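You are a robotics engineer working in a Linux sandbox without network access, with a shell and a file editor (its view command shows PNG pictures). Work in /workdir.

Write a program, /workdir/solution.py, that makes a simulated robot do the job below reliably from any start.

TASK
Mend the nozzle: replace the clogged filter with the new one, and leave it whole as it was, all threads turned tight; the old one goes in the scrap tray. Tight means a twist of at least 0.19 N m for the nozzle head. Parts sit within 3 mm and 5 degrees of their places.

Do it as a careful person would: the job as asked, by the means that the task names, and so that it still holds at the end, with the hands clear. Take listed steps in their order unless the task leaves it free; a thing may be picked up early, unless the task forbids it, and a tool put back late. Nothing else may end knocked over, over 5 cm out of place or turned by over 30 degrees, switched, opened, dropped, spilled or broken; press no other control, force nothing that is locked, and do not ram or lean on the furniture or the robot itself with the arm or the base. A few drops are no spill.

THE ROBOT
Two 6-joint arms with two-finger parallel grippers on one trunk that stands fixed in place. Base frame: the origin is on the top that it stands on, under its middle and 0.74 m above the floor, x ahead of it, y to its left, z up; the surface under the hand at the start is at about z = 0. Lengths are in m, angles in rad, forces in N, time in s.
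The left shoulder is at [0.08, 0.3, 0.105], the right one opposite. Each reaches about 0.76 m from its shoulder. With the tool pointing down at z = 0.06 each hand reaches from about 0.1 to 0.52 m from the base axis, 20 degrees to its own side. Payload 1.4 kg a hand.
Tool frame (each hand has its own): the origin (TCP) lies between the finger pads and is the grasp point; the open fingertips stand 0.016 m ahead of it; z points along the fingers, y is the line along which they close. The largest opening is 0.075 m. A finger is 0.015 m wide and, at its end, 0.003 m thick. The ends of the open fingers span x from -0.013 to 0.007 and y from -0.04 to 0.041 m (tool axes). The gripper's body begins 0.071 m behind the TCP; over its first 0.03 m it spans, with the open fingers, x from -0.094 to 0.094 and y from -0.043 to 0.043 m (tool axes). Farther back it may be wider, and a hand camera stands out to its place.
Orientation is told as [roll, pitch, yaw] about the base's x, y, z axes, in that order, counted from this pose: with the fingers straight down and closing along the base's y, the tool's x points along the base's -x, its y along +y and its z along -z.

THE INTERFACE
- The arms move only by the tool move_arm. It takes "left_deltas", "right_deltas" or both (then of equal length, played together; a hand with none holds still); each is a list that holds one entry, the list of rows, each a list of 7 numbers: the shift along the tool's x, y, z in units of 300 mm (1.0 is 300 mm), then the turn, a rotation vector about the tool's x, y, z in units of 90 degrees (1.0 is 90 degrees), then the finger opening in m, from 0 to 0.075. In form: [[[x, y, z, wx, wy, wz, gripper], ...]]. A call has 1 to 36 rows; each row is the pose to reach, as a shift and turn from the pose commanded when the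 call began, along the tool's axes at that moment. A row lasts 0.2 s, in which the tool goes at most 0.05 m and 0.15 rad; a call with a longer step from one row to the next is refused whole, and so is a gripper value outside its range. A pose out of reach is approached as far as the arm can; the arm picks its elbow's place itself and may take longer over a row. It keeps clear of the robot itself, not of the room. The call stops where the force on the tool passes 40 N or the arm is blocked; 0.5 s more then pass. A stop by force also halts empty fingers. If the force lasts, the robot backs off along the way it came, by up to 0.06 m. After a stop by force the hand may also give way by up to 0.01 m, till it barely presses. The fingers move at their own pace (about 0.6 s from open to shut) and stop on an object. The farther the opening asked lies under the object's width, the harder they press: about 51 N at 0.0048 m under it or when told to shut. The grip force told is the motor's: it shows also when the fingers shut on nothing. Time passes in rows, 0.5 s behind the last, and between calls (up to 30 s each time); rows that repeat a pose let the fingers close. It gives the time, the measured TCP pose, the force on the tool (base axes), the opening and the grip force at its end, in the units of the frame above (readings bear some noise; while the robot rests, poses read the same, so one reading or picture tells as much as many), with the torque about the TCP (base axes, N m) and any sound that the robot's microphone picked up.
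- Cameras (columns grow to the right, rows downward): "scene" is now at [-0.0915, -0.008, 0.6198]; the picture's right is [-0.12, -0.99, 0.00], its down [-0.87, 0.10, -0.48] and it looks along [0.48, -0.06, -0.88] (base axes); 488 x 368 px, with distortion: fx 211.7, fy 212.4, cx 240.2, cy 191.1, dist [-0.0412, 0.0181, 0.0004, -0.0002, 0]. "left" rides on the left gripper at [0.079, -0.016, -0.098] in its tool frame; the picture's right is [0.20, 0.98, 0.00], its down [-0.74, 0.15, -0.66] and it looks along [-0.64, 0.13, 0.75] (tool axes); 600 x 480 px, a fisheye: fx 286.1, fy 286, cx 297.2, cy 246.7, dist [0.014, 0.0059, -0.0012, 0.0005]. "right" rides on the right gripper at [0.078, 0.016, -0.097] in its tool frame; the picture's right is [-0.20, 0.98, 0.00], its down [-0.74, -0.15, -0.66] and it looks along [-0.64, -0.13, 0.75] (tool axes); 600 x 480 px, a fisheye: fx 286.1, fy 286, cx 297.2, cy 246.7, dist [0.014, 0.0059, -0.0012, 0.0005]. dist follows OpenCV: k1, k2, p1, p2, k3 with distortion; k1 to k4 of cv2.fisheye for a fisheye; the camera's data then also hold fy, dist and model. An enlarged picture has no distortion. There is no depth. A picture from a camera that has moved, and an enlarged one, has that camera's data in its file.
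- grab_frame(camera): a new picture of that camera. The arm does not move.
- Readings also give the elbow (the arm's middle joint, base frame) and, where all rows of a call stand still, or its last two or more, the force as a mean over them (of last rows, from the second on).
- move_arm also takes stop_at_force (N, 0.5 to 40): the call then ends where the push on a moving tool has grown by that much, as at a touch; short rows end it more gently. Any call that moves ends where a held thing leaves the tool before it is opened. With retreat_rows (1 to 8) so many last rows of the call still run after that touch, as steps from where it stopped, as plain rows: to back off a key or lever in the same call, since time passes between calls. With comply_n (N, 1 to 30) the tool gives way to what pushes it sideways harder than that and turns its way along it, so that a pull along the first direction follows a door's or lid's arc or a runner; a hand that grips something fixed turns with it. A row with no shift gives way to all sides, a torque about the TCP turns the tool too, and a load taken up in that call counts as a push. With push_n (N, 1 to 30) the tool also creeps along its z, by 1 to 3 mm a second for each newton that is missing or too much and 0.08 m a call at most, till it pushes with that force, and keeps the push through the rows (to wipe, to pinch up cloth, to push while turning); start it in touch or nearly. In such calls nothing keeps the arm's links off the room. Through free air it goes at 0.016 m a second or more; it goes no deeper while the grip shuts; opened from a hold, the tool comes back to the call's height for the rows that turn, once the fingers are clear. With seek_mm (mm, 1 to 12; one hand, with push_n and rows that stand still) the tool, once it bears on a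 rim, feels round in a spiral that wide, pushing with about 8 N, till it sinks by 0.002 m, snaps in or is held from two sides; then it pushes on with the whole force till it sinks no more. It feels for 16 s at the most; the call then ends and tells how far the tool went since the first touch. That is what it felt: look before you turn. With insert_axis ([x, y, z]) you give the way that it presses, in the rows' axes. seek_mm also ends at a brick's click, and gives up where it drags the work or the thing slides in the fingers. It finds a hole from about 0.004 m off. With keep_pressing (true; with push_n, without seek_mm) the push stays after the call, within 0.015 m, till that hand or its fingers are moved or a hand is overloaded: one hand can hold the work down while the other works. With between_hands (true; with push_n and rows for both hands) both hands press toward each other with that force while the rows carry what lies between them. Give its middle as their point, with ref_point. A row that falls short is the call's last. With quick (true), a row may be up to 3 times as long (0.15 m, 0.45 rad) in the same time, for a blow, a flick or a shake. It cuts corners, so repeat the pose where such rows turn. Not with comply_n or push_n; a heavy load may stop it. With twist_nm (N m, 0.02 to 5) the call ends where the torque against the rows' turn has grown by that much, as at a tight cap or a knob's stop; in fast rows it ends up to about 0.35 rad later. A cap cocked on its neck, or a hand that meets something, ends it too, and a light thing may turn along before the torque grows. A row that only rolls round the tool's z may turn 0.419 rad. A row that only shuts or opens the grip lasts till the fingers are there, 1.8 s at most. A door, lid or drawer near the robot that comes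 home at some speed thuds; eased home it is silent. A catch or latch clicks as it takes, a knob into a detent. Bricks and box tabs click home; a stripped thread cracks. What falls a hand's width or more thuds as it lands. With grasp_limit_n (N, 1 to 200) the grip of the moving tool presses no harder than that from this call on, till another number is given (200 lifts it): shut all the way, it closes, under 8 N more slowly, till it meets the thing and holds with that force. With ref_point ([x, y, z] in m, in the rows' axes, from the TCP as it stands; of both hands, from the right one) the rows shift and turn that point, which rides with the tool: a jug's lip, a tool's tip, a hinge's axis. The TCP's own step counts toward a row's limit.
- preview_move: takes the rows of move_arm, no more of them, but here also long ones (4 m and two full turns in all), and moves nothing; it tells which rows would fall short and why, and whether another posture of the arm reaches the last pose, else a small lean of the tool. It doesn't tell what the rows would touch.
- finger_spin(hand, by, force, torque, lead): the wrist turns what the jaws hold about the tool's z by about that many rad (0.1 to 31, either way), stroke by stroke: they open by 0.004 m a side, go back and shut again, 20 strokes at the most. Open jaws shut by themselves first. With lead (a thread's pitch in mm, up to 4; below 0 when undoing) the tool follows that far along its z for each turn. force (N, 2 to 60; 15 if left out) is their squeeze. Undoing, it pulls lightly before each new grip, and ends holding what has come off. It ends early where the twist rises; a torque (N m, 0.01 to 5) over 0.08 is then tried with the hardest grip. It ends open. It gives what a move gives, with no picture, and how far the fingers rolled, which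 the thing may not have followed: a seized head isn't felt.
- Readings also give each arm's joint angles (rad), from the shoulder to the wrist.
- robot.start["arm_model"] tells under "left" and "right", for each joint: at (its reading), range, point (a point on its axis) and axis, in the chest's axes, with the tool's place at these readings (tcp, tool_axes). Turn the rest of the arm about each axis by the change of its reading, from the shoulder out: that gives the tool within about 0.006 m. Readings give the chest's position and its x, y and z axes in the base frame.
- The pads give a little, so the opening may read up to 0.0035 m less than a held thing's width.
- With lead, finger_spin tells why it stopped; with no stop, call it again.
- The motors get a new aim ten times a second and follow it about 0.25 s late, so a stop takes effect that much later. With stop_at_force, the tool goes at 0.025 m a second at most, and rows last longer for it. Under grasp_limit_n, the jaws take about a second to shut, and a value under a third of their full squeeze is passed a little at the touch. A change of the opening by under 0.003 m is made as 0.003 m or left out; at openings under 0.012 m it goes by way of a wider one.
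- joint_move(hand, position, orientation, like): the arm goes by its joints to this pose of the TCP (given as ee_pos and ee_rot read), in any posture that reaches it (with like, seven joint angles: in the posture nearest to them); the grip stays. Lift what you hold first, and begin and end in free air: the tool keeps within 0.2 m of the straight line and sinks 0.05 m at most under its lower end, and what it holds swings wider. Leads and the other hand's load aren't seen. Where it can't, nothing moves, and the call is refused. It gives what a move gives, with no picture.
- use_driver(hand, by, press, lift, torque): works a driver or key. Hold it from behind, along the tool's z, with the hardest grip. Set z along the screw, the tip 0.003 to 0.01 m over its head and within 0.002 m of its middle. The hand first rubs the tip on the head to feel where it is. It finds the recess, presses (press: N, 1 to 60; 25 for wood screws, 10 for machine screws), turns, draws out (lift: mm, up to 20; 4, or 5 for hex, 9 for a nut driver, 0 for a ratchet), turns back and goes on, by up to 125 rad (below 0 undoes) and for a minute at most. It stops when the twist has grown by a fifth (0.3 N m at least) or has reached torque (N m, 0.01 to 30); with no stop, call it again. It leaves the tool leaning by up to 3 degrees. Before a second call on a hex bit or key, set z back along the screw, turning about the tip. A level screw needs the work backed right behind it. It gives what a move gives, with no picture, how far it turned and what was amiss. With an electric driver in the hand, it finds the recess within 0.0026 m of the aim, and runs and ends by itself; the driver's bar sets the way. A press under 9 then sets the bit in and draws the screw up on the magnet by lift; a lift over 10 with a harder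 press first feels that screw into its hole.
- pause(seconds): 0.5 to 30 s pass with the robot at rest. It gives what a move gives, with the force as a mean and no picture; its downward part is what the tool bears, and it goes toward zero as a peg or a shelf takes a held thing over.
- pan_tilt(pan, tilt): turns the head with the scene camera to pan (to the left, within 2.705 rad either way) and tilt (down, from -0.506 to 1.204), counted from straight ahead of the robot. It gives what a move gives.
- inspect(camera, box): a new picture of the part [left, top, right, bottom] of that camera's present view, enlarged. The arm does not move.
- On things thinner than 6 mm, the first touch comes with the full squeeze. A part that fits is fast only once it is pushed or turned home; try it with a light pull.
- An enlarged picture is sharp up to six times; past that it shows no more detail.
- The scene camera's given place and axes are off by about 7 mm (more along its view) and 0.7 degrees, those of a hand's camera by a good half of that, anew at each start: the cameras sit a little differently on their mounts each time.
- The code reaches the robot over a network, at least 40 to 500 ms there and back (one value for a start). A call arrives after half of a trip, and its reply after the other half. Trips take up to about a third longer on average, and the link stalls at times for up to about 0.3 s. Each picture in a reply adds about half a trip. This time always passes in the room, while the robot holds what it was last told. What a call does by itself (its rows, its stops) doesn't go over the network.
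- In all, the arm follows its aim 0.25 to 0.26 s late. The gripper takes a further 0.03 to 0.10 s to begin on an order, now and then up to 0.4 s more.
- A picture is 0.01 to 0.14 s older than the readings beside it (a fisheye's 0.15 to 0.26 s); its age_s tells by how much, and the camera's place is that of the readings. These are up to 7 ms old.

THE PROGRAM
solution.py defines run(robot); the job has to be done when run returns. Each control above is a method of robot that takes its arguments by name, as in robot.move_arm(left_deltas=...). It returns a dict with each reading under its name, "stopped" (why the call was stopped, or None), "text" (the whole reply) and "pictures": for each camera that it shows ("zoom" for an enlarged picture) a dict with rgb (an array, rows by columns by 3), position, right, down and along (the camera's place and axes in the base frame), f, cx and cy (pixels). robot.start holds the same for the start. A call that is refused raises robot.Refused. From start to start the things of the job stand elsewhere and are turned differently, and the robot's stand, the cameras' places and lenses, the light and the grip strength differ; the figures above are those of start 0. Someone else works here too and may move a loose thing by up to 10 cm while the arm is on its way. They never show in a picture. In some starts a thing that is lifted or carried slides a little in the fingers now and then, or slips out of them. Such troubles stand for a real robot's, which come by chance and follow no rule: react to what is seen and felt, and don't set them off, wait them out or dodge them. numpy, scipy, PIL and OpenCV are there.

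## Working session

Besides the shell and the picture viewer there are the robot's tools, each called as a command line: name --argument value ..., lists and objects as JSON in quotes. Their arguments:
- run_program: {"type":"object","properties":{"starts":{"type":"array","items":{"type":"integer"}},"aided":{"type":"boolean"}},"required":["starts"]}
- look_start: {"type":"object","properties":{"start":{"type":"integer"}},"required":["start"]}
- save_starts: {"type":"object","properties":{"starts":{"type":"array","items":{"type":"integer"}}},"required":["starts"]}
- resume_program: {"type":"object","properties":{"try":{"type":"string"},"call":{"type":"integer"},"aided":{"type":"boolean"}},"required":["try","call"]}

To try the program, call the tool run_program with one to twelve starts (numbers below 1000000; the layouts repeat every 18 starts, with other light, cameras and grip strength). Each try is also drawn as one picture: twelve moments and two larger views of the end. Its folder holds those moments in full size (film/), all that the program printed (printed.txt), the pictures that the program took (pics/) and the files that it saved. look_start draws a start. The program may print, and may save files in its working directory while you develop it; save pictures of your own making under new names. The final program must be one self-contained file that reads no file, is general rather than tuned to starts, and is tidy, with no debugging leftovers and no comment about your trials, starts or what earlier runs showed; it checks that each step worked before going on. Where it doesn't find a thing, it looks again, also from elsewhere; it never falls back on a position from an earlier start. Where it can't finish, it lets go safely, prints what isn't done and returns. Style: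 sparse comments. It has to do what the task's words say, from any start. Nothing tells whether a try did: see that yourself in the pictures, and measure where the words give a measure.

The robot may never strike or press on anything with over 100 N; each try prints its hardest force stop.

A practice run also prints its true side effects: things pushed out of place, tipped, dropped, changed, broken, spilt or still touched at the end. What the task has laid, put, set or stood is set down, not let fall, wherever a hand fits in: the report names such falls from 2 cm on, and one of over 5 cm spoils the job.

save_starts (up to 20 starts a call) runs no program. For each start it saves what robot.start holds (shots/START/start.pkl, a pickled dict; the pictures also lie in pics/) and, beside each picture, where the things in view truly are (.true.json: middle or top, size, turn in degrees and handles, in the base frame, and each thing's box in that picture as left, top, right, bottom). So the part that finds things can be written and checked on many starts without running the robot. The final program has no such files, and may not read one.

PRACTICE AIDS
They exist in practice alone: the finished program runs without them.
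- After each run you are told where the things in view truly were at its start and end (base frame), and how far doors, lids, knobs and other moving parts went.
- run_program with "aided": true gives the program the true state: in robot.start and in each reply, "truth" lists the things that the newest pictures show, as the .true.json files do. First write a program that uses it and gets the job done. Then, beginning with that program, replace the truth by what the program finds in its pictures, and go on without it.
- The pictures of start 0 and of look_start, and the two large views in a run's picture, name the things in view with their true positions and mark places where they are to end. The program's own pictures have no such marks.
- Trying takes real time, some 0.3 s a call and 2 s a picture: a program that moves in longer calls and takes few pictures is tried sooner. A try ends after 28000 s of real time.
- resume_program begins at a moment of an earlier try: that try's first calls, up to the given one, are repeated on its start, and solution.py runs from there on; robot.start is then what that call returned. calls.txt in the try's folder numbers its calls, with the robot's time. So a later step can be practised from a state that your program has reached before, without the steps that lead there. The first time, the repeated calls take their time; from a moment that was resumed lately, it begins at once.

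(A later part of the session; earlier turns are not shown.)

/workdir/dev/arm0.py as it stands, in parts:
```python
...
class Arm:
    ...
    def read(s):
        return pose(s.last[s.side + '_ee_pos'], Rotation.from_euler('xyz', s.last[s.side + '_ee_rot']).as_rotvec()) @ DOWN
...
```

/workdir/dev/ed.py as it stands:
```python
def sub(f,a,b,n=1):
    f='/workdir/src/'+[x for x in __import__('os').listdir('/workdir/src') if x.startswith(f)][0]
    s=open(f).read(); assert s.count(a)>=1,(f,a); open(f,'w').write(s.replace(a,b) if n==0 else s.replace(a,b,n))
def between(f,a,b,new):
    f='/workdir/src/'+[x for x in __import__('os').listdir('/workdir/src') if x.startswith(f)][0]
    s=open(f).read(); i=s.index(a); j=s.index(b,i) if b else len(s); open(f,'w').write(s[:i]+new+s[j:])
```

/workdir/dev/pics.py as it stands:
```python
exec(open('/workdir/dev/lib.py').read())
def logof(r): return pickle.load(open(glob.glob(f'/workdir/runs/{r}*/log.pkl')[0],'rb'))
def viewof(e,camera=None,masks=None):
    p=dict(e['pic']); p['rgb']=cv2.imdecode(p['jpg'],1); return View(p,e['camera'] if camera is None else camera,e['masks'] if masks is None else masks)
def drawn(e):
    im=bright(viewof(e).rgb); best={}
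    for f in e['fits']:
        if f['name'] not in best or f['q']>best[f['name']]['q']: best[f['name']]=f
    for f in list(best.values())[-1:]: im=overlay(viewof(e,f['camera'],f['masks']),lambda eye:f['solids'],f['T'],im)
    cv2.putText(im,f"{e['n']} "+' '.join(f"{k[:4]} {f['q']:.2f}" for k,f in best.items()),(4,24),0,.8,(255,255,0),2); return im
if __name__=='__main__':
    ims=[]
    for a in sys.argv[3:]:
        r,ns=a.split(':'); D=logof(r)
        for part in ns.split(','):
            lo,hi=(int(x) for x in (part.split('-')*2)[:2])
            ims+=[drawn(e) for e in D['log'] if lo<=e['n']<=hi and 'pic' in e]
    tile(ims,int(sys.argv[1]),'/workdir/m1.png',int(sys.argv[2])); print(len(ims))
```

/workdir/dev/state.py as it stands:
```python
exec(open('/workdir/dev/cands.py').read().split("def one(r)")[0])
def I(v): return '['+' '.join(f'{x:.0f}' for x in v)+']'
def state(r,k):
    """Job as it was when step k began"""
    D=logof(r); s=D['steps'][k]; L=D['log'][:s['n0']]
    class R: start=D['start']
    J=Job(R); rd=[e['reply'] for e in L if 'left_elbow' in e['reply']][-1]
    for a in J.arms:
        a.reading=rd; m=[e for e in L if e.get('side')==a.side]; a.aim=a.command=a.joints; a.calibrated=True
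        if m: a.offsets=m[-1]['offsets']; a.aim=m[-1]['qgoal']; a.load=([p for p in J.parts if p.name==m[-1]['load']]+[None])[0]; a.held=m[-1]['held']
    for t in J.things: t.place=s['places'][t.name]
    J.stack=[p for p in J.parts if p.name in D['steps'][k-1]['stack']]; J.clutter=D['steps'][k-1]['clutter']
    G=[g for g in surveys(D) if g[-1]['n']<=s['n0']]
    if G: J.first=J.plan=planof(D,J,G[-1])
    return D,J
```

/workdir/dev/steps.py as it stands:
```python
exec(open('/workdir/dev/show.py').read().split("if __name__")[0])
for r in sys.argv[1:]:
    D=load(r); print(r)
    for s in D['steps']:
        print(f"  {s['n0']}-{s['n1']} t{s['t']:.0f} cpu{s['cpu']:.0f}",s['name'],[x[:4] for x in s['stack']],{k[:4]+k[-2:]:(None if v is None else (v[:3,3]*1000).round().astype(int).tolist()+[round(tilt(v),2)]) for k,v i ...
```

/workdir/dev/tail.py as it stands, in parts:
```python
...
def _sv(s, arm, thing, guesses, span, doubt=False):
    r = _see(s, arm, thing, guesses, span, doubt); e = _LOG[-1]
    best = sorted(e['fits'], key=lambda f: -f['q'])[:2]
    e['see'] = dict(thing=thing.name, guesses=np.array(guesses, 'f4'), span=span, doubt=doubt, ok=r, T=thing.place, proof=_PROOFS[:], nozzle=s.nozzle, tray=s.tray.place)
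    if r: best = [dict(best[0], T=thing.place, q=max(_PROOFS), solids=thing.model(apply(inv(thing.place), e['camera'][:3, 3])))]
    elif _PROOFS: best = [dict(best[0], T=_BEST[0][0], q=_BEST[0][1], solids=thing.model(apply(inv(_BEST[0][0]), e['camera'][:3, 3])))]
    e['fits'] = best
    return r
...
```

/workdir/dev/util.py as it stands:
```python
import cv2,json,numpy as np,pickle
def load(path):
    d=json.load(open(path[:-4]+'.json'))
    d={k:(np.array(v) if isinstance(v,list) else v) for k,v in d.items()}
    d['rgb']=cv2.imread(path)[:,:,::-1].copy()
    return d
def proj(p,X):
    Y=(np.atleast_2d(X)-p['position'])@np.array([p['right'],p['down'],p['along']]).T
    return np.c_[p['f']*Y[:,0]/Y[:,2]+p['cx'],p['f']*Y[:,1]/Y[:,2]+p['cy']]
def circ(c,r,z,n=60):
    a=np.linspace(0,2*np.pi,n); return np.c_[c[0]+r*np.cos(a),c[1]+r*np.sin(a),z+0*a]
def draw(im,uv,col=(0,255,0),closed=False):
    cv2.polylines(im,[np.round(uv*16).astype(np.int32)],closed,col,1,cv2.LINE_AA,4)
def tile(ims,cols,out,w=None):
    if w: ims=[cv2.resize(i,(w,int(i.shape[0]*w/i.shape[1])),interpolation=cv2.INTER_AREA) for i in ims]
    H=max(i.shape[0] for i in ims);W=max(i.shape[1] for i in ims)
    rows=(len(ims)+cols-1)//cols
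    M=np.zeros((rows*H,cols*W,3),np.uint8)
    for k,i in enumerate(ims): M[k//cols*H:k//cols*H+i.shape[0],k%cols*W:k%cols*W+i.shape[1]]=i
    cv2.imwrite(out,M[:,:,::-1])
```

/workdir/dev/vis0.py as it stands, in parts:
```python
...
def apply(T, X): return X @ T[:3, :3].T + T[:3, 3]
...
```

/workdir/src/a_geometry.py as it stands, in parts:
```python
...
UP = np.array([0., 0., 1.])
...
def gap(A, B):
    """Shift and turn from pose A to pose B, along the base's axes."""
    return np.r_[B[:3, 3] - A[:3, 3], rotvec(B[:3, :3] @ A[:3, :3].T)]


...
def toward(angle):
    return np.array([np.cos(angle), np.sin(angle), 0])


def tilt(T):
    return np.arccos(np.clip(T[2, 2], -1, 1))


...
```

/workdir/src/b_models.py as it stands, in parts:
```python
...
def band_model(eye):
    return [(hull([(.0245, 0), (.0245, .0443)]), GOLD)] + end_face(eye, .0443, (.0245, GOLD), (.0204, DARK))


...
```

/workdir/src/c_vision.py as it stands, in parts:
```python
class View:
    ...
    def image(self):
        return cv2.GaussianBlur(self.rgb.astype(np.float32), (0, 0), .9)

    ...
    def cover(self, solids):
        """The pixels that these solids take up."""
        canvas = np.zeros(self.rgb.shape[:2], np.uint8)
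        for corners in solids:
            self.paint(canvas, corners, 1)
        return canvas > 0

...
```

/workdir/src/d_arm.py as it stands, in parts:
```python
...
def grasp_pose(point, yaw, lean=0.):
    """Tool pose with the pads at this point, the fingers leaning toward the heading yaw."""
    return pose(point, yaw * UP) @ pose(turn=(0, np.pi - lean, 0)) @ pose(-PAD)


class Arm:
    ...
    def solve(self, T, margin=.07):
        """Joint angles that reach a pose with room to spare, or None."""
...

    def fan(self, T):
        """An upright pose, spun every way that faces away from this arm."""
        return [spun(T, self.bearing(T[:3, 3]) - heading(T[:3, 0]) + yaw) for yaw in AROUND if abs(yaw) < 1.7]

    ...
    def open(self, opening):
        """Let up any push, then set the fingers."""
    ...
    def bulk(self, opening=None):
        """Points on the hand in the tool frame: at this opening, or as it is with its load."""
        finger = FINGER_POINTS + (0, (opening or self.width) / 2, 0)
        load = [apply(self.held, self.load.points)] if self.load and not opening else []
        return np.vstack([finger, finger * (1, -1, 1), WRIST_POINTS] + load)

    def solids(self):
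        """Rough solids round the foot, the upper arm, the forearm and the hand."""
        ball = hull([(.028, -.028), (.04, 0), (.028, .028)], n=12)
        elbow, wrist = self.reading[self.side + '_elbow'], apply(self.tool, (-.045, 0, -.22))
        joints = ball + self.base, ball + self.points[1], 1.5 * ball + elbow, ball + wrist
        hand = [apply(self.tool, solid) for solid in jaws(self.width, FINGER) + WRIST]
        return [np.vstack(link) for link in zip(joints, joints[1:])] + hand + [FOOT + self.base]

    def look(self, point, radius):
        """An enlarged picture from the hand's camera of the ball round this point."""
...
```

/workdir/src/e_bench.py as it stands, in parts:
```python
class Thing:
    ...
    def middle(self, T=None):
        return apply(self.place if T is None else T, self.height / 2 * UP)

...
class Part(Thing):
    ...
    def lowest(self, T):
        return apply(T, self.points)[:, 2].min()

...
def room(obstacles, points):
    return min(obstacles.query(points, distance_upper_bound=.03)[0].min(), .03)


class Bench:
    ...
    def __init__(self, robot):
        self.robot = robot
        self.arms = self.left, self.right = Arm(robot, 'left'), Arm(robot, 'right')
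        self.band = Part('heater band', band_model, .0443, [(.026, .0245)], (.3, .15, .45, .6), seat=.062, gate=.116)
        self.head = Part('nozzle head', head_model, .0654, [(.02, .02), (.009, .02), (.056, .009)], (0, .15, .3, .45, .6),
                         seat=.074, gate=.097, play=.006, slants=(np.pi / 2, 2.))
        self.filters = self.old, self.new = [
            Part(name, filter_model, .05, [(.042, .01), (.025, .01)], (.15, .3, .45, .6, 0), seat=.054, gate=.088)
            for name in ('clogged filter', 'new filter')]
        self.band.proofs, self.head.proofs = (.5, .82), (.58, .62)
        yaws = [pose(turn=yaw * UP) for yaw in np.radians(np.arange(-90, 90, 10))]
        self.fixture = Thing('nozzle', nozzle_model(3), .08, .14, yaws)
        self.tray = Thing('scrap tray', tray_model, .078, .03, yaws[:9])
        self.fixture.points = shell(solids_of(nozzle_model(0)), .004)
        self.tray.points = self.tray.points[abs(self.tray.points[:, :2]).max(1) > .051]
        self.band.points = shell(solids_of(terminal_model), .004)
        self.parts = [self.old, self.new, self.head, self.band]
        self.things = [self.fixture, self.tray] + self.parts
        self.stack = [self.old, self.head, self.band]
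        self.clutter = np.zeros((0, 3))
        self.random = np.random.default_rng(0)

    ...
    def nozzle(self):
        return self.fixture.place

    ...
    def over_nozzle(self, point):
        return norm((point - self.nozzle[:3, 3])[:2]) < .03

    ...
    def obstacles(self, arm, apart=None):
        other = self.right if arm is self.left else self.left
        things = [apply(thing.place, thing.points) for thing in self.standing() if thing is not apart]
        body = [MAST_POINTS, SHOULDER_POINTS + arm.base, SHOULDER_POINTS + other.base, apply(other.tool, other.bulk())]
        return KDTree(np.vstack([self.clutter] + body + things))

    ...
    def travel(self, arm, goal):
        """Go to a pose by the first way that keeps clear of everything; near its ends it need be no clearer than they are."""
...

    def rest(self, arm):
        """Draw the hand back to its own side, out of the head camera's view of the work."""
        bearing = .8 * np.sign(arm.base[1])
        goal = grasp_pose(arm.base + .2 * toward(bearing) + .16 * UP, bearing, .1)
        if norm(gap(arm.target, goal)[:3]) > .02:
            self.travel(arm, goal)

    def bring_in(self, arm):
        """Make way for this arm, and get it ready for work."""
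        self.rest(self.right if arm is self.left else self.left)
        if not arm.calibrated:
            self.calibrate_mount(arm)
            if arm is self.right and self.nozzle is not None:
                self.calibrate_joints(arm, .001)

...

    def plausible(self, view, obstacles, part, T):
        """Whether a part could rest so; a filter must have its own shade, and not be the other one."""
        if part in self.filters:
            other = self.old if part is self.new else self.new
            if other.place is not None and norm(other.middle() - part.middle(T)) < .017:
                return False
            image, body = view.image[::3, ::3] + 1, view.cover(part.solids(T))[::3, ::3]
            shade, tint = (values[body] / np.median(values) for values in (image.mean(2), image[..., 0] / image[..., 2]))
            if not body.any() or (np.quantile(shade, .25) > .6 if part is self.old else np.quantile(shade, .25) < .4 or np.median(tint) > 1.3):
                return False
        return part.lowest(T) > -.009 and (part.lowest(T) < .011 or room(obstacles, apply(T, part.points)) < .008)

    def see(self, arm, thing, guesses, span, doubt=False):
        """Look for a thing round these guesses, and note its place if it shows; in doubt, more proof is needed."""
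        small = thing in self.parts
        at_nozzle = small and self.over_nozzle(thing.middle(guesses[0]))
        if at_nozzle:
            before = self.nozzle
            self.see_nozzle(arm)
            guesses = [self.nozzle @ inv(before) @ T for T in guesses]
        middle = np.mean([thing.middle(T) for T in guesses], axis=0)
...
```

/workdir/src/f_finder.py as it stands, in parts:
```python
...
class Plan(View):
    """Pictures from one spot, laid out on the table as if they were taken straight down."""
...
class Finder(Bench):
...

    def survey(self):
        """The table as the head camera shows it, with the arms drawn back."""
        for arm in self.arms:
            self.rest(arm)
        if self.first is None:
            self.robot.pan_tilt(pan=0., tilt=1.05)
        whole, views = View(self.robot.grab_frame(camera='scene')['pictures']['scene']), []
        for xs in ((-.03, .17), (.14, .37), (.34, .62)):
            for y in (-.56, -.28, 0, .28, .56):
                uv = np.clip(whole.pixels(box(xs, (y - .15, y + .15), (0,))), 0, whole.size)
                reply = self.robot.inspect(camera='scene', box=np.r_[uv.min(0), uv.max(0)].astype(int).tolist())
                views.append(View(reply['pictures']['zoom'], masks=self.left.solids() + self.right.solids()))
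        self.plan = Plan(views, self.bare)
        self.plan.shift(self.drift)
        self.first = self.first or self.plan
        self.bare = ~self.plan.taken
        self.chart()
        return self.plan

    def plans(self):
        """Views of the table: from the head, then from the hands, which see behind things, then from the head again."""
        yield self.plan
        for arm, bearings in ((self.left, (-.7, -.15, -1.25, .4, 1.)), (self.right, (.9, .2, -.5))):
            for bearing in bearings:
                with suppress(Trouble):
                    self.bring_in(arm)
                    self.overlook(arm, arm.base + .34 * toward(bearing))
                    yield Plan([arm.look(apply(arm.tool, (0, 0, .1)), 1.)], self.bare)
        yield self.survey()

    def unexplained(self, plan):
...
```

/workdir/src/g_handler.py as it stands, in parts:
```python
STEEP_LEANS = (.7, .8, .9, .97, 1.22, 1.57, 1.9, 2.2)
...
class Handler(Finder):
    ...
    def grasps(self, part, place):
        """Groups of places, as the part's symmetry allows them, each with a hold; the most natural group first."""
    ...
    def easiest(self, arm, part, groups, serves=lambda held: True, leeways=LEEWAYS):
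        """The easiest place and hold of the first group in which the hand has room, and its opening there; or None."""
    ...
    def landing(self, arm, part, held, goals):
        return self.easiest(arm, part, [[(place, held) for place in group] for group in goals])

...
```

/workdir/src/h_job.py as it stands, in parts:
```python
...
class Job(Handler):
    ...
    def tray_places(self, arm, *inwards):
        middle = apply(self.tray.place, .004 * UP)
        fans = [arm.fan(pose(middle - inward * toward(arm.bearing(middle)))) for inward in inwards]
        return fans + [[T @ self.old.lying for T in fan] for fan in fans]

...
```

```bash
cd /workdir; export OMP_NUM_THREADS=1; python dev/steps.py 028_start62 028_start66 | cut -c1-170 | head -60; nproc; free -g
```

```text
028_start62
  0-28 t69 cpu57 find nozzle ['clog', 'nozz', 'heat'] {'nozzle': None} 
  28-30 t83 cpu10 find scrap tray ['clog', 'nozz', 'heat'] {'scraay': None} 
  30-32 t116 cpu41 find new filter ['clog', 'nozz', 'heat'] {'cloger': [331, 205, 54, np.float64(0.0)], 'new er': None} 
  32-36 t128 cpu11 note_terminal ['clog', 'nozz', 'heat'] {} -0.007
  36-51 t190 cpu21 park heater band ['clog', 'nozz'] {'heatnd': [331, 207, 62, np.float64(0.01)]} -0.007
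  51-54 t196 cpu0 withdraw ['clog', 'nozz'] {} -0.007
  54-225 t1339 cpu920 find heater band ['clog', 'nozz'] {'heatnd': None} -0.007
  225-225 t1339 cpu0 withdraw ['clog', 'nozz'] {} -0.007
  225-374 t2388 cpu828 find heater band ['clog', 'nozz'] {'heatnd': None} -0.007
  374-374 t2388 cpu0 withdraw ['clog', 'nozz'] {} -0.007
  374-374 t2388 cpu0 let_go ['clog', 'nozz'] {} -0.007
  374-375 t2423 cpu0 rest ['clog', 'nozz'] {} -0.007
  375-375 t2423 cpu0 let_go ['clog', 'nozz'] {} -0.007
  375-375 t2423 cpu0 rest ['clog', 'nozz'] {} -0.007
028_start66
  0-28 t59 cpu58 find nozzle ['clog', 'nozz', 'heat'] {'nozzle': None} 
  28-30 t72 cpu9 find scrap tray ['clog', 'nozz', 'heat'] {'scraay': None} 
  30-32 t104 cpu40 find new filter ['clog', 'nozz', 'heat'] {'cloger': [302, 115, 54, np.float64(0.0)], 'new er': None} 
  32-36 t115 cpu12 note_terminal ['clog', 'nozz', 'heat'] {} -0.008
  36-62 t181 cpu21 park heater band ['clog', 'nozz'] {'heatnd': [304, 117, 63, np.float64(0.0)]} -0.008
  62-135 t382 cpu16 park nozzle head ['clog'] {'nozzle': [303, 115, -1, np.float64(0.0)], 'nozzad': [303, 115, 73, np.float64(0.0)]} -0.008
  135-168 t453 cpu36 scrap [] {} -0.008
  168-174 t463 cpu1 mount new filter [] {'cloger': [396, -146, 10, np.float64(0.0)], 'new er': [391, -34, 3, np.float64(0.01)]} -0.008
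  174-175 t466 cpu0 withdraw [] {} -0.008
  175-201 t528 cpu40 find new filter [] {'cloger': [396, -146, 10, np.float64(0.0)], 'new er': None} -0.008
  201-226 t575 cpu9 mount new filter [] {'cloger': [396, -146, 10, np.float64(0.0)], 'new er': [390, -35, 1, np.float64(0.01)]} -0.008
  226-228 t578 cpu0 withdraw [] {} -0.008
  228-248 t603 cpu16 find new filter [] {'cloger': [396, -146, 10, np.float64(0.0)], 'new er': None} -0.008
  248-283 t704 cpu51 mount new filter [] {'cloger': [396, -146, 10, np.float64(0.0)], 'new er': [371, 19, 10, np.float64(1.57)]} -0.008
  283-309 t742 cpu2 mount new filter [] {'cloger': [396, -146, 10, np.float64(0.0)], 'new er': [268, 376, 10, np.float64(1.57)]} -0.008
  309-372 t822 cpu13 mount new filter ['new '] {'cloger': [396, -146, 10, np.float64(0.0)], 'new er': [294, 375, 2, np.float64(0.0)]} -0.008
  372-394 t867 cpu7 mount nozzle head ['new '] {'nozzle': [302, 114, -1, np.float64(0.01)], 'nozzad': [404, 234, 1, np.float64(0.01)]} -0.008
  394-396 t869 cpu0 withdraw ['new '] {} -0.008
  396-416 t912 cpu46 find nozzle head ['new '] {'nozzle': [302, 114, -1, np.float64(0.01)], 'nozzad': None} -0.008
  416-448 t1009 cpu46 mount nozzle head ['new '] {'nozzle': [302, 114, -1, np.float64(0.01)], 'nozzad': [312, 4, 33, np.float64(1.99)]} -0.008
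  448-475 t1062 cpu11 mount nozzle head ['new '] {'nozzle': [302, 114, -1, np.float64(0.01)], 'nozzad': [395, 268, 20, np.float64(1.57)]} -0.008
  475-518 t1118 cpu8 mount nozzle head ['new ', 'nozz'] {'nozzle': [302, 114, -1, np.float64(0.01)], 'nozzad': [405, 241, 0, np.float64(0.01)]} -0.008
  518-602 t1335 cpu14 tighten ['new ', 'nozz'] {} -0.008
  602-623 t1379 cpu3 mount heater band ['new ', 'nozz'] {'heatnd': [304, 276, 0, np.float64(0.01)]} -0.008
  623-625 t1382 cpu0 withdraw ['new ', 'nozz'] {} -0.008
  625-815 t2584 cpu965 find heater band ['new ', 'nozz'] {'heatnd': None} -0.008
  815-815 t2584 cpu0 withdraw ['new ', 'nozz'] {} -0.008
  815-917 t3294 cpu549 find heater band ['new ', 'nozz'] {'heatnd': None} -0.008
  917-931 t3368 cpu34 mount heater band ['new ', 'nozz'] {'heatnd': [216, -16, 32, np.float64(1.55)]} -0.008
  931-934 t3374 cpu0 withdraw ['new ', 'nozz'] {} -0.008
  934-1099 t4324 cpu719 find heater band ['new ', 'nozz'] {'heatnd': None} -0.008
  1099-1116 t4393 cpu29 mount heater band ['new ', 'nozz'] {'heatnd': [214, -13, 32, np.float64(1.56)]} -0.008
  1116-1119 t4399 cpu0 withdraw ['new ', 'nozz'] {} -0.008
  1119-1297 t5605 cpu997 find heater band ['new ', 'nozz'] {'heatnd': None} -0.008
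  1297-1297 t5605 cpu0 withdraw ['new ', 'nozz'] {} -0.008
  1297-1399 t6335 cpu585 find heater band ['new ', 'nozz'] {'heatnd': None} -0.008
  1399-1418 t6427 cpu41 mount heater band ['new ', 'nozz'] {'heatnd': [216, -15, 32, np.float64(1.57)]} -0.008
  1418-1421 t6433 cpu0 withdraw ['new ', 'nozz'] {} -0.008
  1421-1486 t6823 cpu361 find heater band ['new ', 'nozz'] {'heatnd': None} -0.008
  1486-1501 t6900 cpu36 mount heater band ['new ', 'nozz'] {'heatnd': [215, -15, 32, np.float64(1.51)]} -0.008
  1501-1504 t6906 cpu0 withdraw ['new ', 'nozz'] {} -0.008
  1504-1682 t8019 cpu923 find heater band ['new ', 'nozz'] {'heatnd': None} -0.008
  1682-1682 t8019 cpu0 withdraw ['new ', 'nozz'] {} -0.008
  1682-1784 t8706 cpu505 find heater band ['new ', 'nozz'] {'heatnd': None} -0.008
1
               total        used        free      shared  buff/cache   available
Mem:               3           0           3           0           0           3
Swap:              0           0           0
```

```bash
cd /workdir; export OMP_NUM_THREADS=1; cat > /tmp/a.py <<'E'
exec(open('/workdir/dev/state.py').read())
for r,k in (('028_start63',7),('028_start63',9)):
    D,J=state(r,k)
    print('old',I(J.old.place[:3,3]*1000),'tray',I(J.tray.place[:3,3]*1000),'noz',I(J.nozzle[:3,3]*1000),'tilt',tilt(J.old.place))
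    arm=J.right; part=J.old; goals=J.tray_places(arm,.005)
    print('reach tray',norm(J.tray.middle()-arm.base),'reach old',norm(part.middle()-arm.base))
    print('any', J.easiest(arm,part,J.grasps(part,part.place)) is not None)
    for lean,g in zip(part.leans+STEEP_LEANS,J.grasps(part,part.place)):
        c=J.easiest(arm,part,[g])
        print(lean, c is not None, c is not None and J.landing(arm,part,c[1],goals) is not None)
    print([ (e['n'],e['stack'][:5]) for e in D['log'][D['steps'][k]['n0']:D['steps'][k]['n0']+3]])
E
python /tmp/a.py; cat runs/028_start63/printed.txt | head
```

```text
old [192 31 1] tray [300 -204 0] noz [311 106 -1] tilt 0.012030415527310472
reach tray 0.2586109342251141 reach old 0.35753151724967575
any False
0.15 False False
0.3 False False
0.45 False False
0.6 False False
0 False False
0.7 False False
0.8 False False
0.9 False False
0.97 False False
1.22 False False
1.57 False False
1.9 False False
2.2 False False
[(166, ['send', 'follow', 'travel', 'approach', 'take']), (167, ['look', 'see', 'approach', 'take', 'park']), (168, ['send', 'follow', 'straight', 'settle', 'approach'])]
old [195 31 2] tray [300 -204 0] noz [311 106 -1] tilt 0.00722043728033892
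reach tray 0.2586109342251141 reach old 0.3584651837960997
any False
0.15 False False
0.3 False False
0.45 False False
0.6 False False
0 False False
0.7 False False
0.8 False False
0.9 False False
0.97 False False
1.22 False False
1.57 False False
1.9 False False
2.2 False False
[(210, ['send', 'follow', 'travel', 'approach', 'take']), (211, ['look', 'see', 'approach', 'take', 'park']), (212, ['send', 'follow', 'straight', 'settle', 'approach'])]
DROP 52 heater band [302 260  17]
RELAYNot done: the clogged filter is not in the scrap tray.
Not done: the new filter is not in the nozzle.
Not done: the nozzle head is not screwed tight.
Not done: the heater band is not back as it was.
calls 1165 cpu 562 MB 227
```

```bash
cd /workdir; export OMP_NUM_THREADS=1; cat > /tmp/a.py <<'E'
exec(open('/workdir/dev/state.py').read())
D=logof('028_start62')
for e in D['log'][54:226]:
    if 'cands' in e:
        for c in e['cands']: print(e['n'],'cands',c[0],[I(apply(T,(0,0,.022))*1000)+f'{tilt(T):.1f}' for T in c[1]],I(c[2]*1000))
    if 'see' in e:
        s=e['see']; tr=[t for t in e['reply'].get('truth',[]) if t['name']=='heater band' and 'centre' in t]
        print(e['n'],'see',s['thing'],I(apply(s['guesses'][0],(0,0,.022))*1000),np.round(s['proof'],2).max(),s['ok'],[ (I(np.array(t['centre'])*1000),t['tilt']) for t in tr])
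E
python /tmp/a.py | head -70
```

```text
71 cands heater band ['[222 241 20]0.0', '[220 242 24]1.6', '[432 -106 24]1.6'] [-82 -1 621]
74 see heater band [222 241 23] 0.81 False []
76 see heater band [222 241 23] 0.72 False []
78 see heater band [432 -106 23] 0.22 False []
80 see heater band [432 -106 23] 0.27 False []
83 see heater band [331 205 84] 0.24 False []
86 see heater band [331 206 83] 0.46 False []
89 see heater band [331 206 85] 0.36 False []
91 cands heater band ['[345 -421 24]1.6', '[372 -617 24]1.6', '[404 -427 24]1.6'] [230 134 263]
103 see heater band [345 -421 23] 0.47 False []
105 see heater band [345 -421 23] 0.39 False []
107 see heater band [372 -617 23] 0.54 False []
109 see heater band [372 -617 23] 0.51 False []
111 see heater band [404 -427 23] 0.16 False []
113 see heater band [404 -427 23] 0.44 False []
116 cands heater band ['[580 604 24]1.6'] [293 248 262]
118 see heater band [581 604 23] 0.26 False []
120 see heater band [581 604 23] 0.05 False []
122 cands heater band ['[291 63 24]1.6', '[321 62 24]1.6', '[423 -347 24]1.6'] [117 71 264]
124 see heater band [291 63 23] 0.65 False []
126 see heater band [291 63 23] 0.82 False []
128 see heater band [321 62 23] 0.71 False []
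130 see heater band [321 62 23] 0.72 False []
133 see heater band [423 -347 23] 0.33 False []
135 see heater band [423 -347 23] 0.53 False []
138 cands heater band [] [283 376 261]
140 cands heater band [] [204 488 263]
143 cands heater band ['[218 232 21]0.0', '[100 254 24]1.6', '[220 245 24]1.6', '[433 -103 24]1.6'] [203 -99 265]
146 see heater band [218 232 23] 0.78 False []
148 see heater band [218 232 23] 0.69 False []
150 see heater band [100 254 23] 0.0 False []
152 see heater band [100 254 23] 0.24 False []
154 see heater band [433 -103 23] 0.25 False []
156 see heater band [433 -103 23] 0.27 False []
159 cands heater band ['[344 -69 25]1.6', '[414 -80 24]1.6', '[317 -89 24]1.6', '[552 -114 24]1.6'] [297 -239 265]
162 see heater band [344 -69 23] 0.59 False []
164 see heater band [344 -69 23] 0.53 False []
166 see heater band [414 -80 23] 0.53 False []
168 see heater band [414 -80 23] 0.28 False []
170 see heater band [317 -89 23] 0.34 False []
172 see heater band [317 -89 23] 0.48 False []
175 see heater band [552 -114 23] 0.05 False []
177 see heater band [552 -114 23] 0.06 False []
179 cands heater band ['[484 -560 24]1.6', '[491 -489 24]1.6', '[581 -287 24]1.6'] [283 -406 263]
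181 see heater band [484 -560 23] 0.24 False []
183 see heater band [484 -560 23] 0.24 False []
185 see heater band [491 -489 23] 0.33 False []
187 see heater band [491 -489 23] 0.22 False []
189 see heater band [581 -287 23] 0.17 False []
191 see heater band [581 -287 23] 0.08 False []
208 cands heater band ['[222 241 19]0.0', '[220 243 24]1.6', '[432 -106 24]1.6'] [-82 -1 621]
210 see heater band [222 241 23] 0.81 False []
212 see heater band [222 241 23] 0.74 False []
214 see heater band [432 -106 23] 0.17 False []
216 see heater band [432 -106 23] 0.27 False []
219 see heater band [331 205 84] 0.26 False []
222 see heater band [331 206 83] 0.24 False []
225 see heater band [331 206 84] 0.37 False []
```

```bash
cd /workdir; export OMP_NUM_THREADS=1; python dev/pics.py 4 1600 028_start62:74,76,146,126 028_start66:917,1399 028_start62:124,162
```

```text
8
```

View /workdir/m1.png

```text
read_image /workdir/m1.png failed: ret.returncode=1, ret.stderr=b'convert: the picture is 6400x3200 pixels; each side may be at most 4096\n'
```

```bash
cd /workdir; python -c "
import cv2; a=cv2.imread('m1.png'); cv2.imwrite('m1.png',cv2.resize(a,(1600,800),interpolation=cv2.INTER_AREA))"
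```

```text
(no output)
```

View /workdir/m1.png

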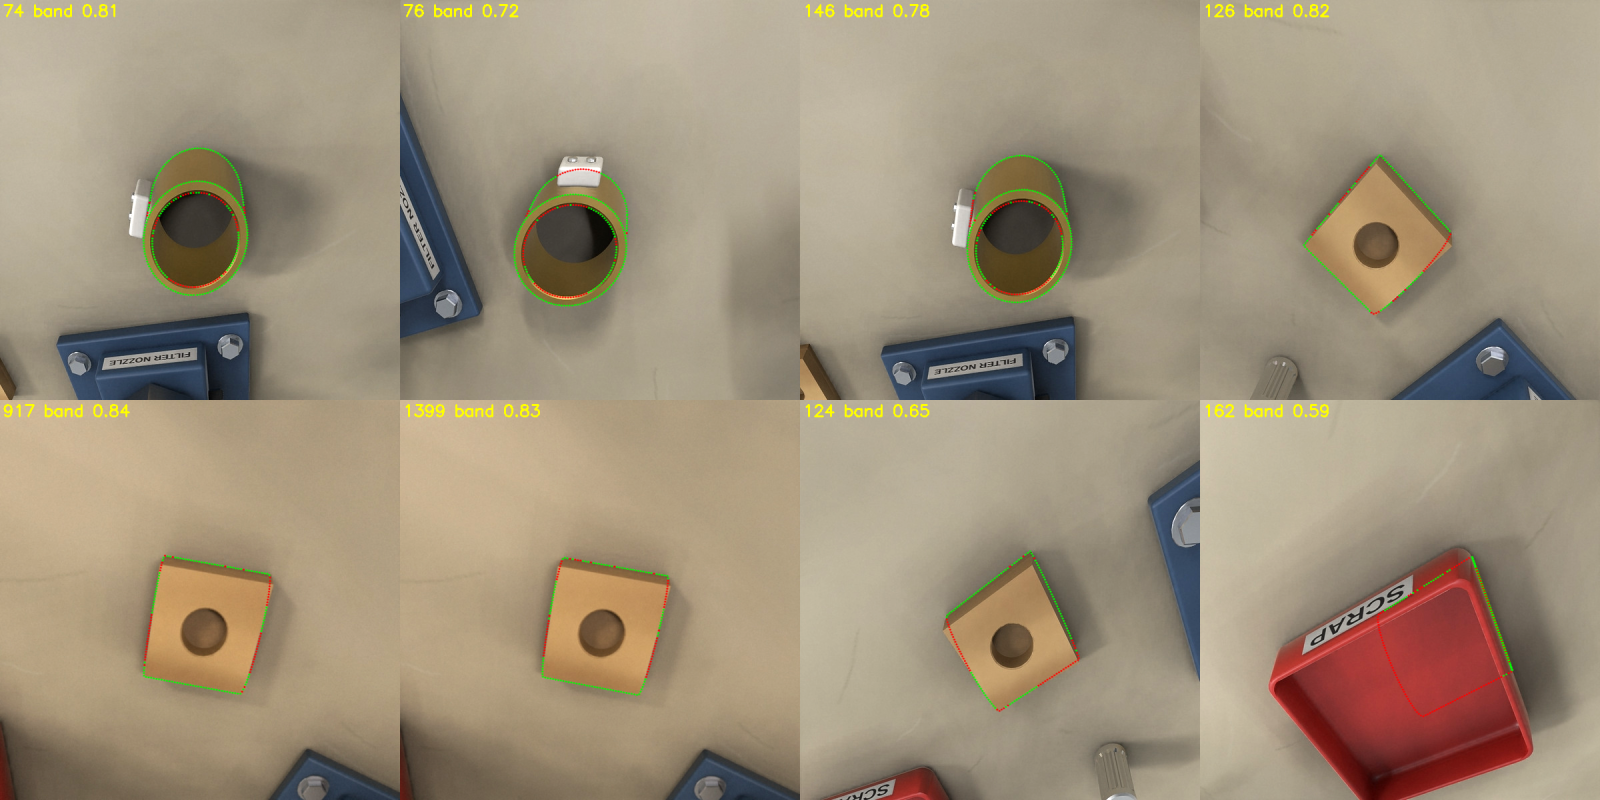

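```bash
cd /workdir; export OMP_NUM_THREADS=1; cat > /tmp/a.py <<'E'
exec(open('/workdir/dev/state.py').read())
out=[]
for p in sorted(glob.glob('/workdir/runs/02[1-8]*/log.pkl')):
    r=p.split('/')[-2]; D=logof(r)
    if 'truth' not in D['start']: continue
    blk=[t for t in D['start']['truth'] if 'block' in t['name'] or 'stand' in t['name']]
    if r.endswith('62'): print([(t['name']) for t in D['start']['truth']])
    for e in D['log']:
        if 'see' in e and e['see']['thing']=='heater band' and e['fits'] and e['see']['proof'] and max(e['see']['proof'])>.5:
            f=e['fits'][0]; v=viewof(e); T=f['T']
            body=v.cover([apply(T,band_model(UP)[0][0])])[::3,::3]&~v.cover(v.masks)[::3,::3]; im=v.image[::3,::3]+1
            if body.sum()<30: continue
            c=im[body]/np.median(im.reshape(-1,3),axis=0)
            L=np.log(c)
            out.append(dict(r=r,n=e['n'],q=max(e['see']['proof']),ok=e['see']['ok'],doubt=e['see']['doubt'],mid=apply(T,(0,0,.022)),tilt=tilt(T),
               shade=np.quantile(c.mean(1),[.25,.5,.75]),rg=np.median(L[:,0]-L[:,1]),gb=np.median(L[:,1]-L[:,2]),blk=[np.array(b['centre']) for b in blk],noz=e['see']['nozzle']))
pickle.dump(out,open('/tmp/band.pkl','wb')); print(len(out))
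E
time python /tmp/a.py
```

```text
['filter', 'heater band', 'nozzle head', 'scrap tray', 'cup rail', 'cup rail', 'thumb nut', 'nozzle leaflet', 'thumb nut', 'scrap tray', 'filter block', 'gripper leaflet']
613
real	0m22.102s
user	0m12.887s
sys	0m9.143s
```

```bash
cd /workdir; export OMP_NUM_THREADS=1; cat > /tmp/b.py <<'E'
import pickle,numpy as np,cv2
O=pickle.load(open('/tmp/band.pkl','rb'))
im=np.full((700,1500,3),255,np.uint8)
for o in O:
    b=min(np.linalg.norm((x-o['mid'])[:2]) for x in o['blk']) if o['blk'] else 1
    col=(0,0,255) if b<.03 else (0,160,0) if o['ok'] else (255,0,0)
    cv2.circle(im,(int(100+o['rg']*700),int(600-o['gb']*450)),3,col,-1 if o['doubt'] else 1)
    cv2.circle(im,(int(800+o['shade'][1]*400),int(600-(o['gb']-o['rg'])*600)),3,col,-1 if o['doubt'] else 1)
for x in np.arange(0,.9,.1): cv2.putText(im,f'{x:.1f}',(int(100+x*700),690),0,.4,0)
for x in np.arange(0,1.3,.1): cv2.putText(im,f'{x:.1f}',(5,int(600-x*450)),0,.4,0)
for x in np.arange(0,1.7,.2): cv2.putText(im,f'{x:.1f}',(int(800+x*400),690),0,.4,0)
for x in np.arange(-.1,1,.1): cv2.putText(im,f'{x:.1f}',(760,int(600-x*600)),0,.4,0)
cv2.imwrite('/workdir/m1.png',im)
E
python /tmp/b.py
```

```text
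(no output)
```

View /workdir/m1.png

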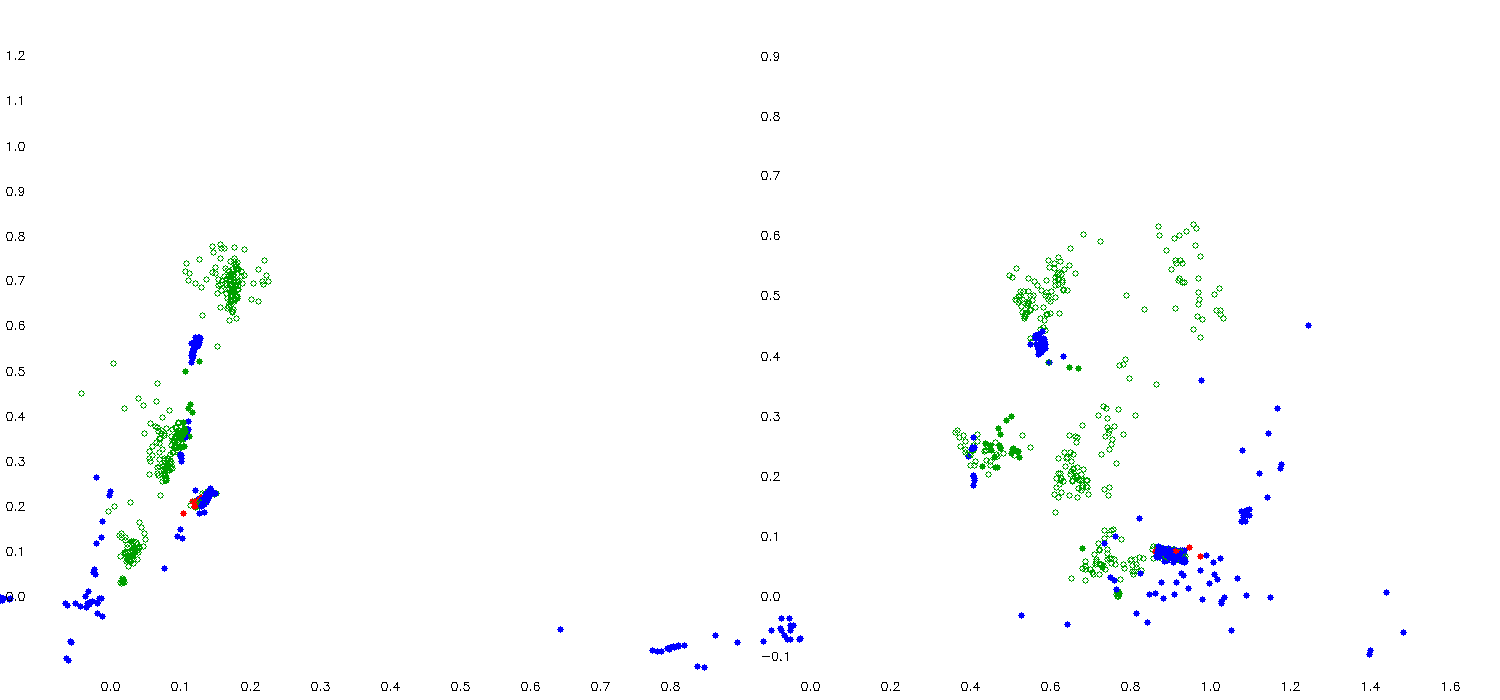

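```bash
cd /workdir; export OMP_NUM_THREADS=1; cat > /tmp/b.py <<'E'
import pickle,numpy as np,cv2,collections
O=pickle.load(open('/tmp/band.pkl','rb'))
C=collections.defaultdict(list)
for o in O:
    if o['doubt'] and (o['gb']-o['rg']>.11 or o['ok']):
        C[(o['r'],tuple((o['mid'][:2]/.04).round()),bool(o['ok']))].append(o)
for k,v in C.items():
    o=v[0]; print(k[0],k[2],len(v),[x['n'] for x in v][:3],(o['mid']*1000).round(),'tilt %.2f'%o['tilt'],'q %.2f-%.2f'%(min(x['q'] for x in v),max(x['q'] for x in v)),'y %.2f-%.2f'%(min(x['gb']-x['rg'] for x in v),max(x['gb']-x['rg'] for x in v)),'sh %.2f'%o['shade'][1])
E
python /tmp/b.py
```

```text
023_start20 True 1 [74] [299. 262.  21.] tilt 0.01 q 0.98-0.98 y 0.29-0.29 sh 0.50
023_start21 True 2 [85, 586] [296. 261.  20.] tilt 0.01 q 0.98-0.98 y 0.22-0.24 sh 0.49
023_start26 False 2 [73, 81] [267. 285.  24.] tilt 1.60 q 0.61-0.68 y 0.40-0.41 sh 0.62
023_start26 True 1 [83] [269. 287.  23.] tilt 1.57 q 0.96-0.96 y 0.39-0.39 sh 0.70
023_start33 True 1 [462] [287. 365.  22.] tilt 0.01 q 0.98-0.98 y 0.22-0.22 sh 0.46
024_start23 True 1 [224] [348. 376.  21.] tilt 0.01 q 0.98-0.98 y 0.26-0.26 sh 0.50
027_start48 True 1 [430] [374. 245.  19.] tilt 0.00 q 0.98-0.98 y 0.25-0.25 sh 0.54
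027_start48 True 1 [468] [331. 238.  20.] tilt 0.00 q 0.98-0.98 y 0.24-0.24 sh 0.55
027_start51 True 1 [94] [324. 355.  21.] tilt 0.01 q 0.98-0.98 y 0.30-0.30 sh 0.52
027_start51 True 1 [598] [312. 207.  84.] tilt 0.00 q 0.65-0.65 y 0.09-0.09 sh 0.71
027_start54 True 1 [75] [299. 266.  21.] tilt 0.01 q 0.99-0.99 y 0.25-0.25 sh 0.43
027_start54 True 1 [444] [310. 227.  21.] tilt 0.01 q 0.98-0.98 y 0.25-0.25 sh 0.50
027_start57 True 1 [407] [264. 262.  21.] tilt 0.01 q 0.98-0.98 y 0.22-0.22 sh 0.49
027_start58 True 1 [86] [287. 209.  21.] tilt 0.01 q 0.98-0.98 y 0.31-0.31 sh 0.53
027_start59 False 2 [146, 280] [ 260. -148.   69.] tilt 1.23 q 0.51-0.52 y 0.32-0.46 sh 1.27
027_start59 False 3 [161, 236, 295] [ 283. -531.   24.] tilt 1.55 q 0.52-0.53 y 0.17-0.23 sh 1.20
027_start59 False 1 [322] [ 274. -127.   49.] tilt 1.10 q 0.50-0.50 y 0.25-0.25 sh 1.11
028_start60 True 4 [1027, 1106, 1185] [275.  60.  32.] tilt 1.55 q 0.86-0.86 y 0.07-0.07 sh 0.95
028_start60 True 1 [1444] [171. 394.  32.] tilt 1.57 q 0.94-0.94 y 0.39-0.39 sh 0.67
028_start61 True 1 [98] [240. 182.  20.] tilt 0.01 q 0.98-0.98 y 0.25-0.25 sh 0.53
028_start62 False 12 [74, 76, 146] [224. 243.  21.] tilt 0.00 q 0.69-0.81 y 0.19-0.27 sh 0.43
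028_start62 False 1 [109] [ 383. -621.   24.] tilt 1.46 q 0.51-0.51 y 0.28-0.28 sh 1.17
028_start64 True 1 [79] [295. 361.  22.] tilt 0.01 q 0.97-0.97 y 0.28-0.28 sh 0.50
028_start66 False 43 [649, 651, 714] [386. 664.  24.] tilt 1.59 q 0.66-0.81 y 0.41-0.45 sh 0.60
028_start66 False 8 [663, 839, 1281] [ 430. -211.   29.] tilt 1.41 q 0.52-0.54 y 0.13-0.15 sh 1.11
028_start66 False 1 [686] [ 404. -601.   25.] tilt 1.57 q 0.60-0.60 y 0.14-0.14 sh 0.85
028_start66 False 3 [720, 730, 1762] [386. 660.  26.] tilt 1.58 q 0.78-0.79 y 0.42-0.43 sh 0.59
028_start66 False 1 [771] [ 320. -576.   36.] tilt 1.64 q 0.53-0.53 y 0.13-0.13 sh 1.11
028_start66 True 5 [917, 1099, 1399] [222. -37.  32.] tilt 1.55 q 0.83-0.84 y 0.07-0.08 sh 0.92
028_start66 False 3 [959, 1529, 1969] [ 414. -210.   59.] tilt 1.41 q 0.54-0.54 y 0.13-0.15 sh 1.11
028_start66 False 1 [1241] [ 458. -101.   37.] tilt 1.93 q 0.51-0.51 y 0.21-0.21 sh 1.15
028_start66 False 1 [1243] [ 466. -128.   50.] tilt 1.52 q 0.52-0.52 y 0.37-0.37 sh 1.00
028_start67 True 2 [90, 435] [287. 256.  20.] tilt 0.01 q 0.97-0.98 y 0.25-0.26 sh 0.48
028_start68 True 1 [414] [295. 265.  21.] tilt 0.01 q 0.98-0.98 y 0.26-0.26 sh 0.46
028_start69 True 1 [424] [292. 371.  22.] tilt 0.01 q 0.97-0.97 y 0.25-0.25 sh 0.53
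028_start70 True 1 [76] [250.  44.  84.] tilt 0.01 q 0.67-0.67 y 0.05-0.05 sh 0.76
028_start71 True 1 [433] [233. 252.  22.] tilt 0.01 q 0.98-0.98 y 0.24-0.24 sh 0.53
```

```bash
cd /workdir; export OMP_NUM_THREADS=1; mkdir -p old/src_028 && cp src/*.py old/src_028/; cat > /tmp/e.py <<'E'
exec(open('/workdir/dev/ed.py').read())
between('e',"    def plausible(self, view","    def see(self, arm, thing",'''    def own_colour(self, view, part, T):
        """Whether a filter shows there as clogged or clean as it should, or the band as brass and not as wood."""
        image, body = view.image[::3, ::3] + 1, view.cover(part.solids(T))[::3, ::3]
        if not body.any():
            return False
        red, green, blue = image.transpose(2, 0, 1)
        shade, tint, brass = (values[body] / np.median(values) for values in (image.mean(2), red / blue, green ** 2 / red / blue))
        if part is self.band:
            return np.median(brass) > 1.145 or self.over_nozzle(part.middle(T))
        return np.quantile(shade, .25) < .6 if part is self.old else np.quantile(shade, .25) > .4 and np.median(tint) < 1.3

    def plausible(self, view, obstacles, part, T):
        """Whether a part could rest so, and is not mistaken for something else."""
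        others = [other for other in self.filters if other is not part and other.place is not None]
        if part in self.filters and any(norm(other.middle() - part.middle(T)) < .017 for other in others):
            return False
        rests = part.lowest(T) > -.009 and (part.lowest(T) < .011 or room(obstacles, apply(T, part.points)) < .008)
        return rests and (part is self.head or self.own_colour(view, part, T))

''')
sub('e',"        self.band.proofs, self.head.proofs = (.5, .82), (.58, .62)\n","        self.head.proofs = (.58, .62)\n")
sub('e',"apply(other.tool, other.bulk())]","apply(other.resting(), other.bulk())]")
between('e',"    def rest(self, arm):","    def bring_in",'''    def rest(self, arm, aside=False):
        goal = arm.resting(aside)
        if norm(gap(arm.target, goal)[:3]) > .02:
            self.travel(arm, goal)

''')
sub('d',"    def fan(self, T):",'''    def resting(self, aside=False):
        """A pose drawn back to this arm's own side, or stretched aside, out of the head camera's view of the work."""
        bearing, reach = (1.6, .36) if aside else (.8, .2)
        bearing *= np.sign(self.base[1])
        return grasp_pose(self.base + reach * toward(bearing) + .16 * UP, bearing, .1)

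    def fan(self, T):''')
sub('f',"    def survey(self):","    def survey(self, aside=False):")
sub('f',"            self.rest(arm)\n        if self.first is None","            self.rest(arm, aside)\n        if self.first is None")
sub('f','''        """Views of the table: from the head, then from the hands, which see behind things, then from the head again."""
        yield self.plan
''','''        """Views of the table: from the head, again with the arms elsewhere, then from the hands, which see behind things."""
        yield self.plan
        with suppress(Trouble):
            yield self.survey(aside=True)
''')
sub('f',"""                    yield Plan([arm.look(apply(arm.tool, (0, 0, .1)), 1.)], self.bare)
        yield self.survey()
""","""                    yield Plan([arm.look(apply(arm.tool, (0, 0, .1)), 1.)], self.bare)
""")
E
python /tmp/e.py; sed -i 's/    if r: best = \[dict(best\[0\]/    if not best: pass\n    elif r: best = [dict(best[0]/' dev/tail.py; grep -n "best" dev/tail.py; cat > /tmp/a.py <<'E'
exec(open('/workdir/dev/state.py').read())
for r,k in (('028_start63',7),('028_start63',9)):
    D,J=state(r,k)
    arm=J.right; part=J.old; goals=J.tray_places(arm,.005)
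    c=J.easiest(arm,part,J.grasps(part,part.place),lambda h:J.landing(arm,part,h,goals)); print(c is not None, c and c[2])
for a in J.arms: print(a.limits, a.solve(a.resting(True)), a.solve(a.resting()))
E
python /tmp/a.py; cat dev/lib.py | head -20
```

```text
57:    best = sorted(e['fits'], key=lambda f: -f['q'])[:2]
59:    if not best: pass
60:    elif r: best = [dict(best[0], T=thing.place, q=max(_PROOFS), solids=thing.model(apply(inv(thing.place), e['camera'][:3, 3])))]
61:    elif _PROOFS: best = [dict(best[0], T=_BEST[0][0], q=_BEST[0][1], solids=thing.model(apply(inv(_BEST[0][0]), e['camera'][:3, 3])))]
62:    e['fits'] = best
True 0.048
True 0.048
[[-2.58309  3.01942]
 [-1.53589  2.05949]
 [ 0.03491  3.05433]
 [-1.53589  1.53589]
 [ 0.03491  3.10669]
 [-2.05949  2.05949]] None [-0.79986175 -0.19082325  1.81225915  1.39998703  1.57268049  0.03927178]
[[-2.58309  3.01942]
 [-1.53589  2.05949]
 [ 0.03491  3.05433]
 [-1.53589  1.53589]
 [ 0.03491  3.10669]
 [-2.05949  2.05949]] None [-8.00077126e-01 -1.89476851e-01  1.81240352e+00  1.41862292e+00
  1.57077658e+00 -1.36879944e-04]
import sys,glob,pickle,json
sys.path.insert(0,'/workdir/dev')
from util import load,draw,tile
import util
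from scipy.spatial.transform import Rotation
exec(''.join(open(f).read() for f in sorted(glob.glob('/workdir/src/[a-z]_*.py'))))
def bright(im): return np.clip(im*(150/max(np.median(im),1)),0,255).astype(np.uint8)
def overlay(v,model,T,im=None):
    im=bright(v.rgb) if im is None else im
    X,n,c=v.outline(model,T)
    if len(X)==0: return im
    uv=v.pixels(apply(T,X)); off,g=v.edges(uv,n,c,2)
    for p,ok in zip(uv,(abs(off)<1.2)&(g>.012)): cv2.circle(im,tuple(np.round(p*16).astype(int)),13,(0,255,0) if ok else (255,0,0),-1,cv2.LINE_AA,4)
    return im
def ba(items,P,free,reaches,prior=.003):
    """items: view, model(P), T, optional group (shared pose correction), sigma"""
    groups=sorted({it.setdefault('group',id(it)) for it in items},key=str); m=len(free); P0=dict(P)
    X0={g:np.zeros(6) for g in groups}
    for it in items: it.setdefault('T0',it['T']); X0[it['group']]=gap(np.eye(4),inv(it['T0'])@it['T'])
    for reach in reaches:
```

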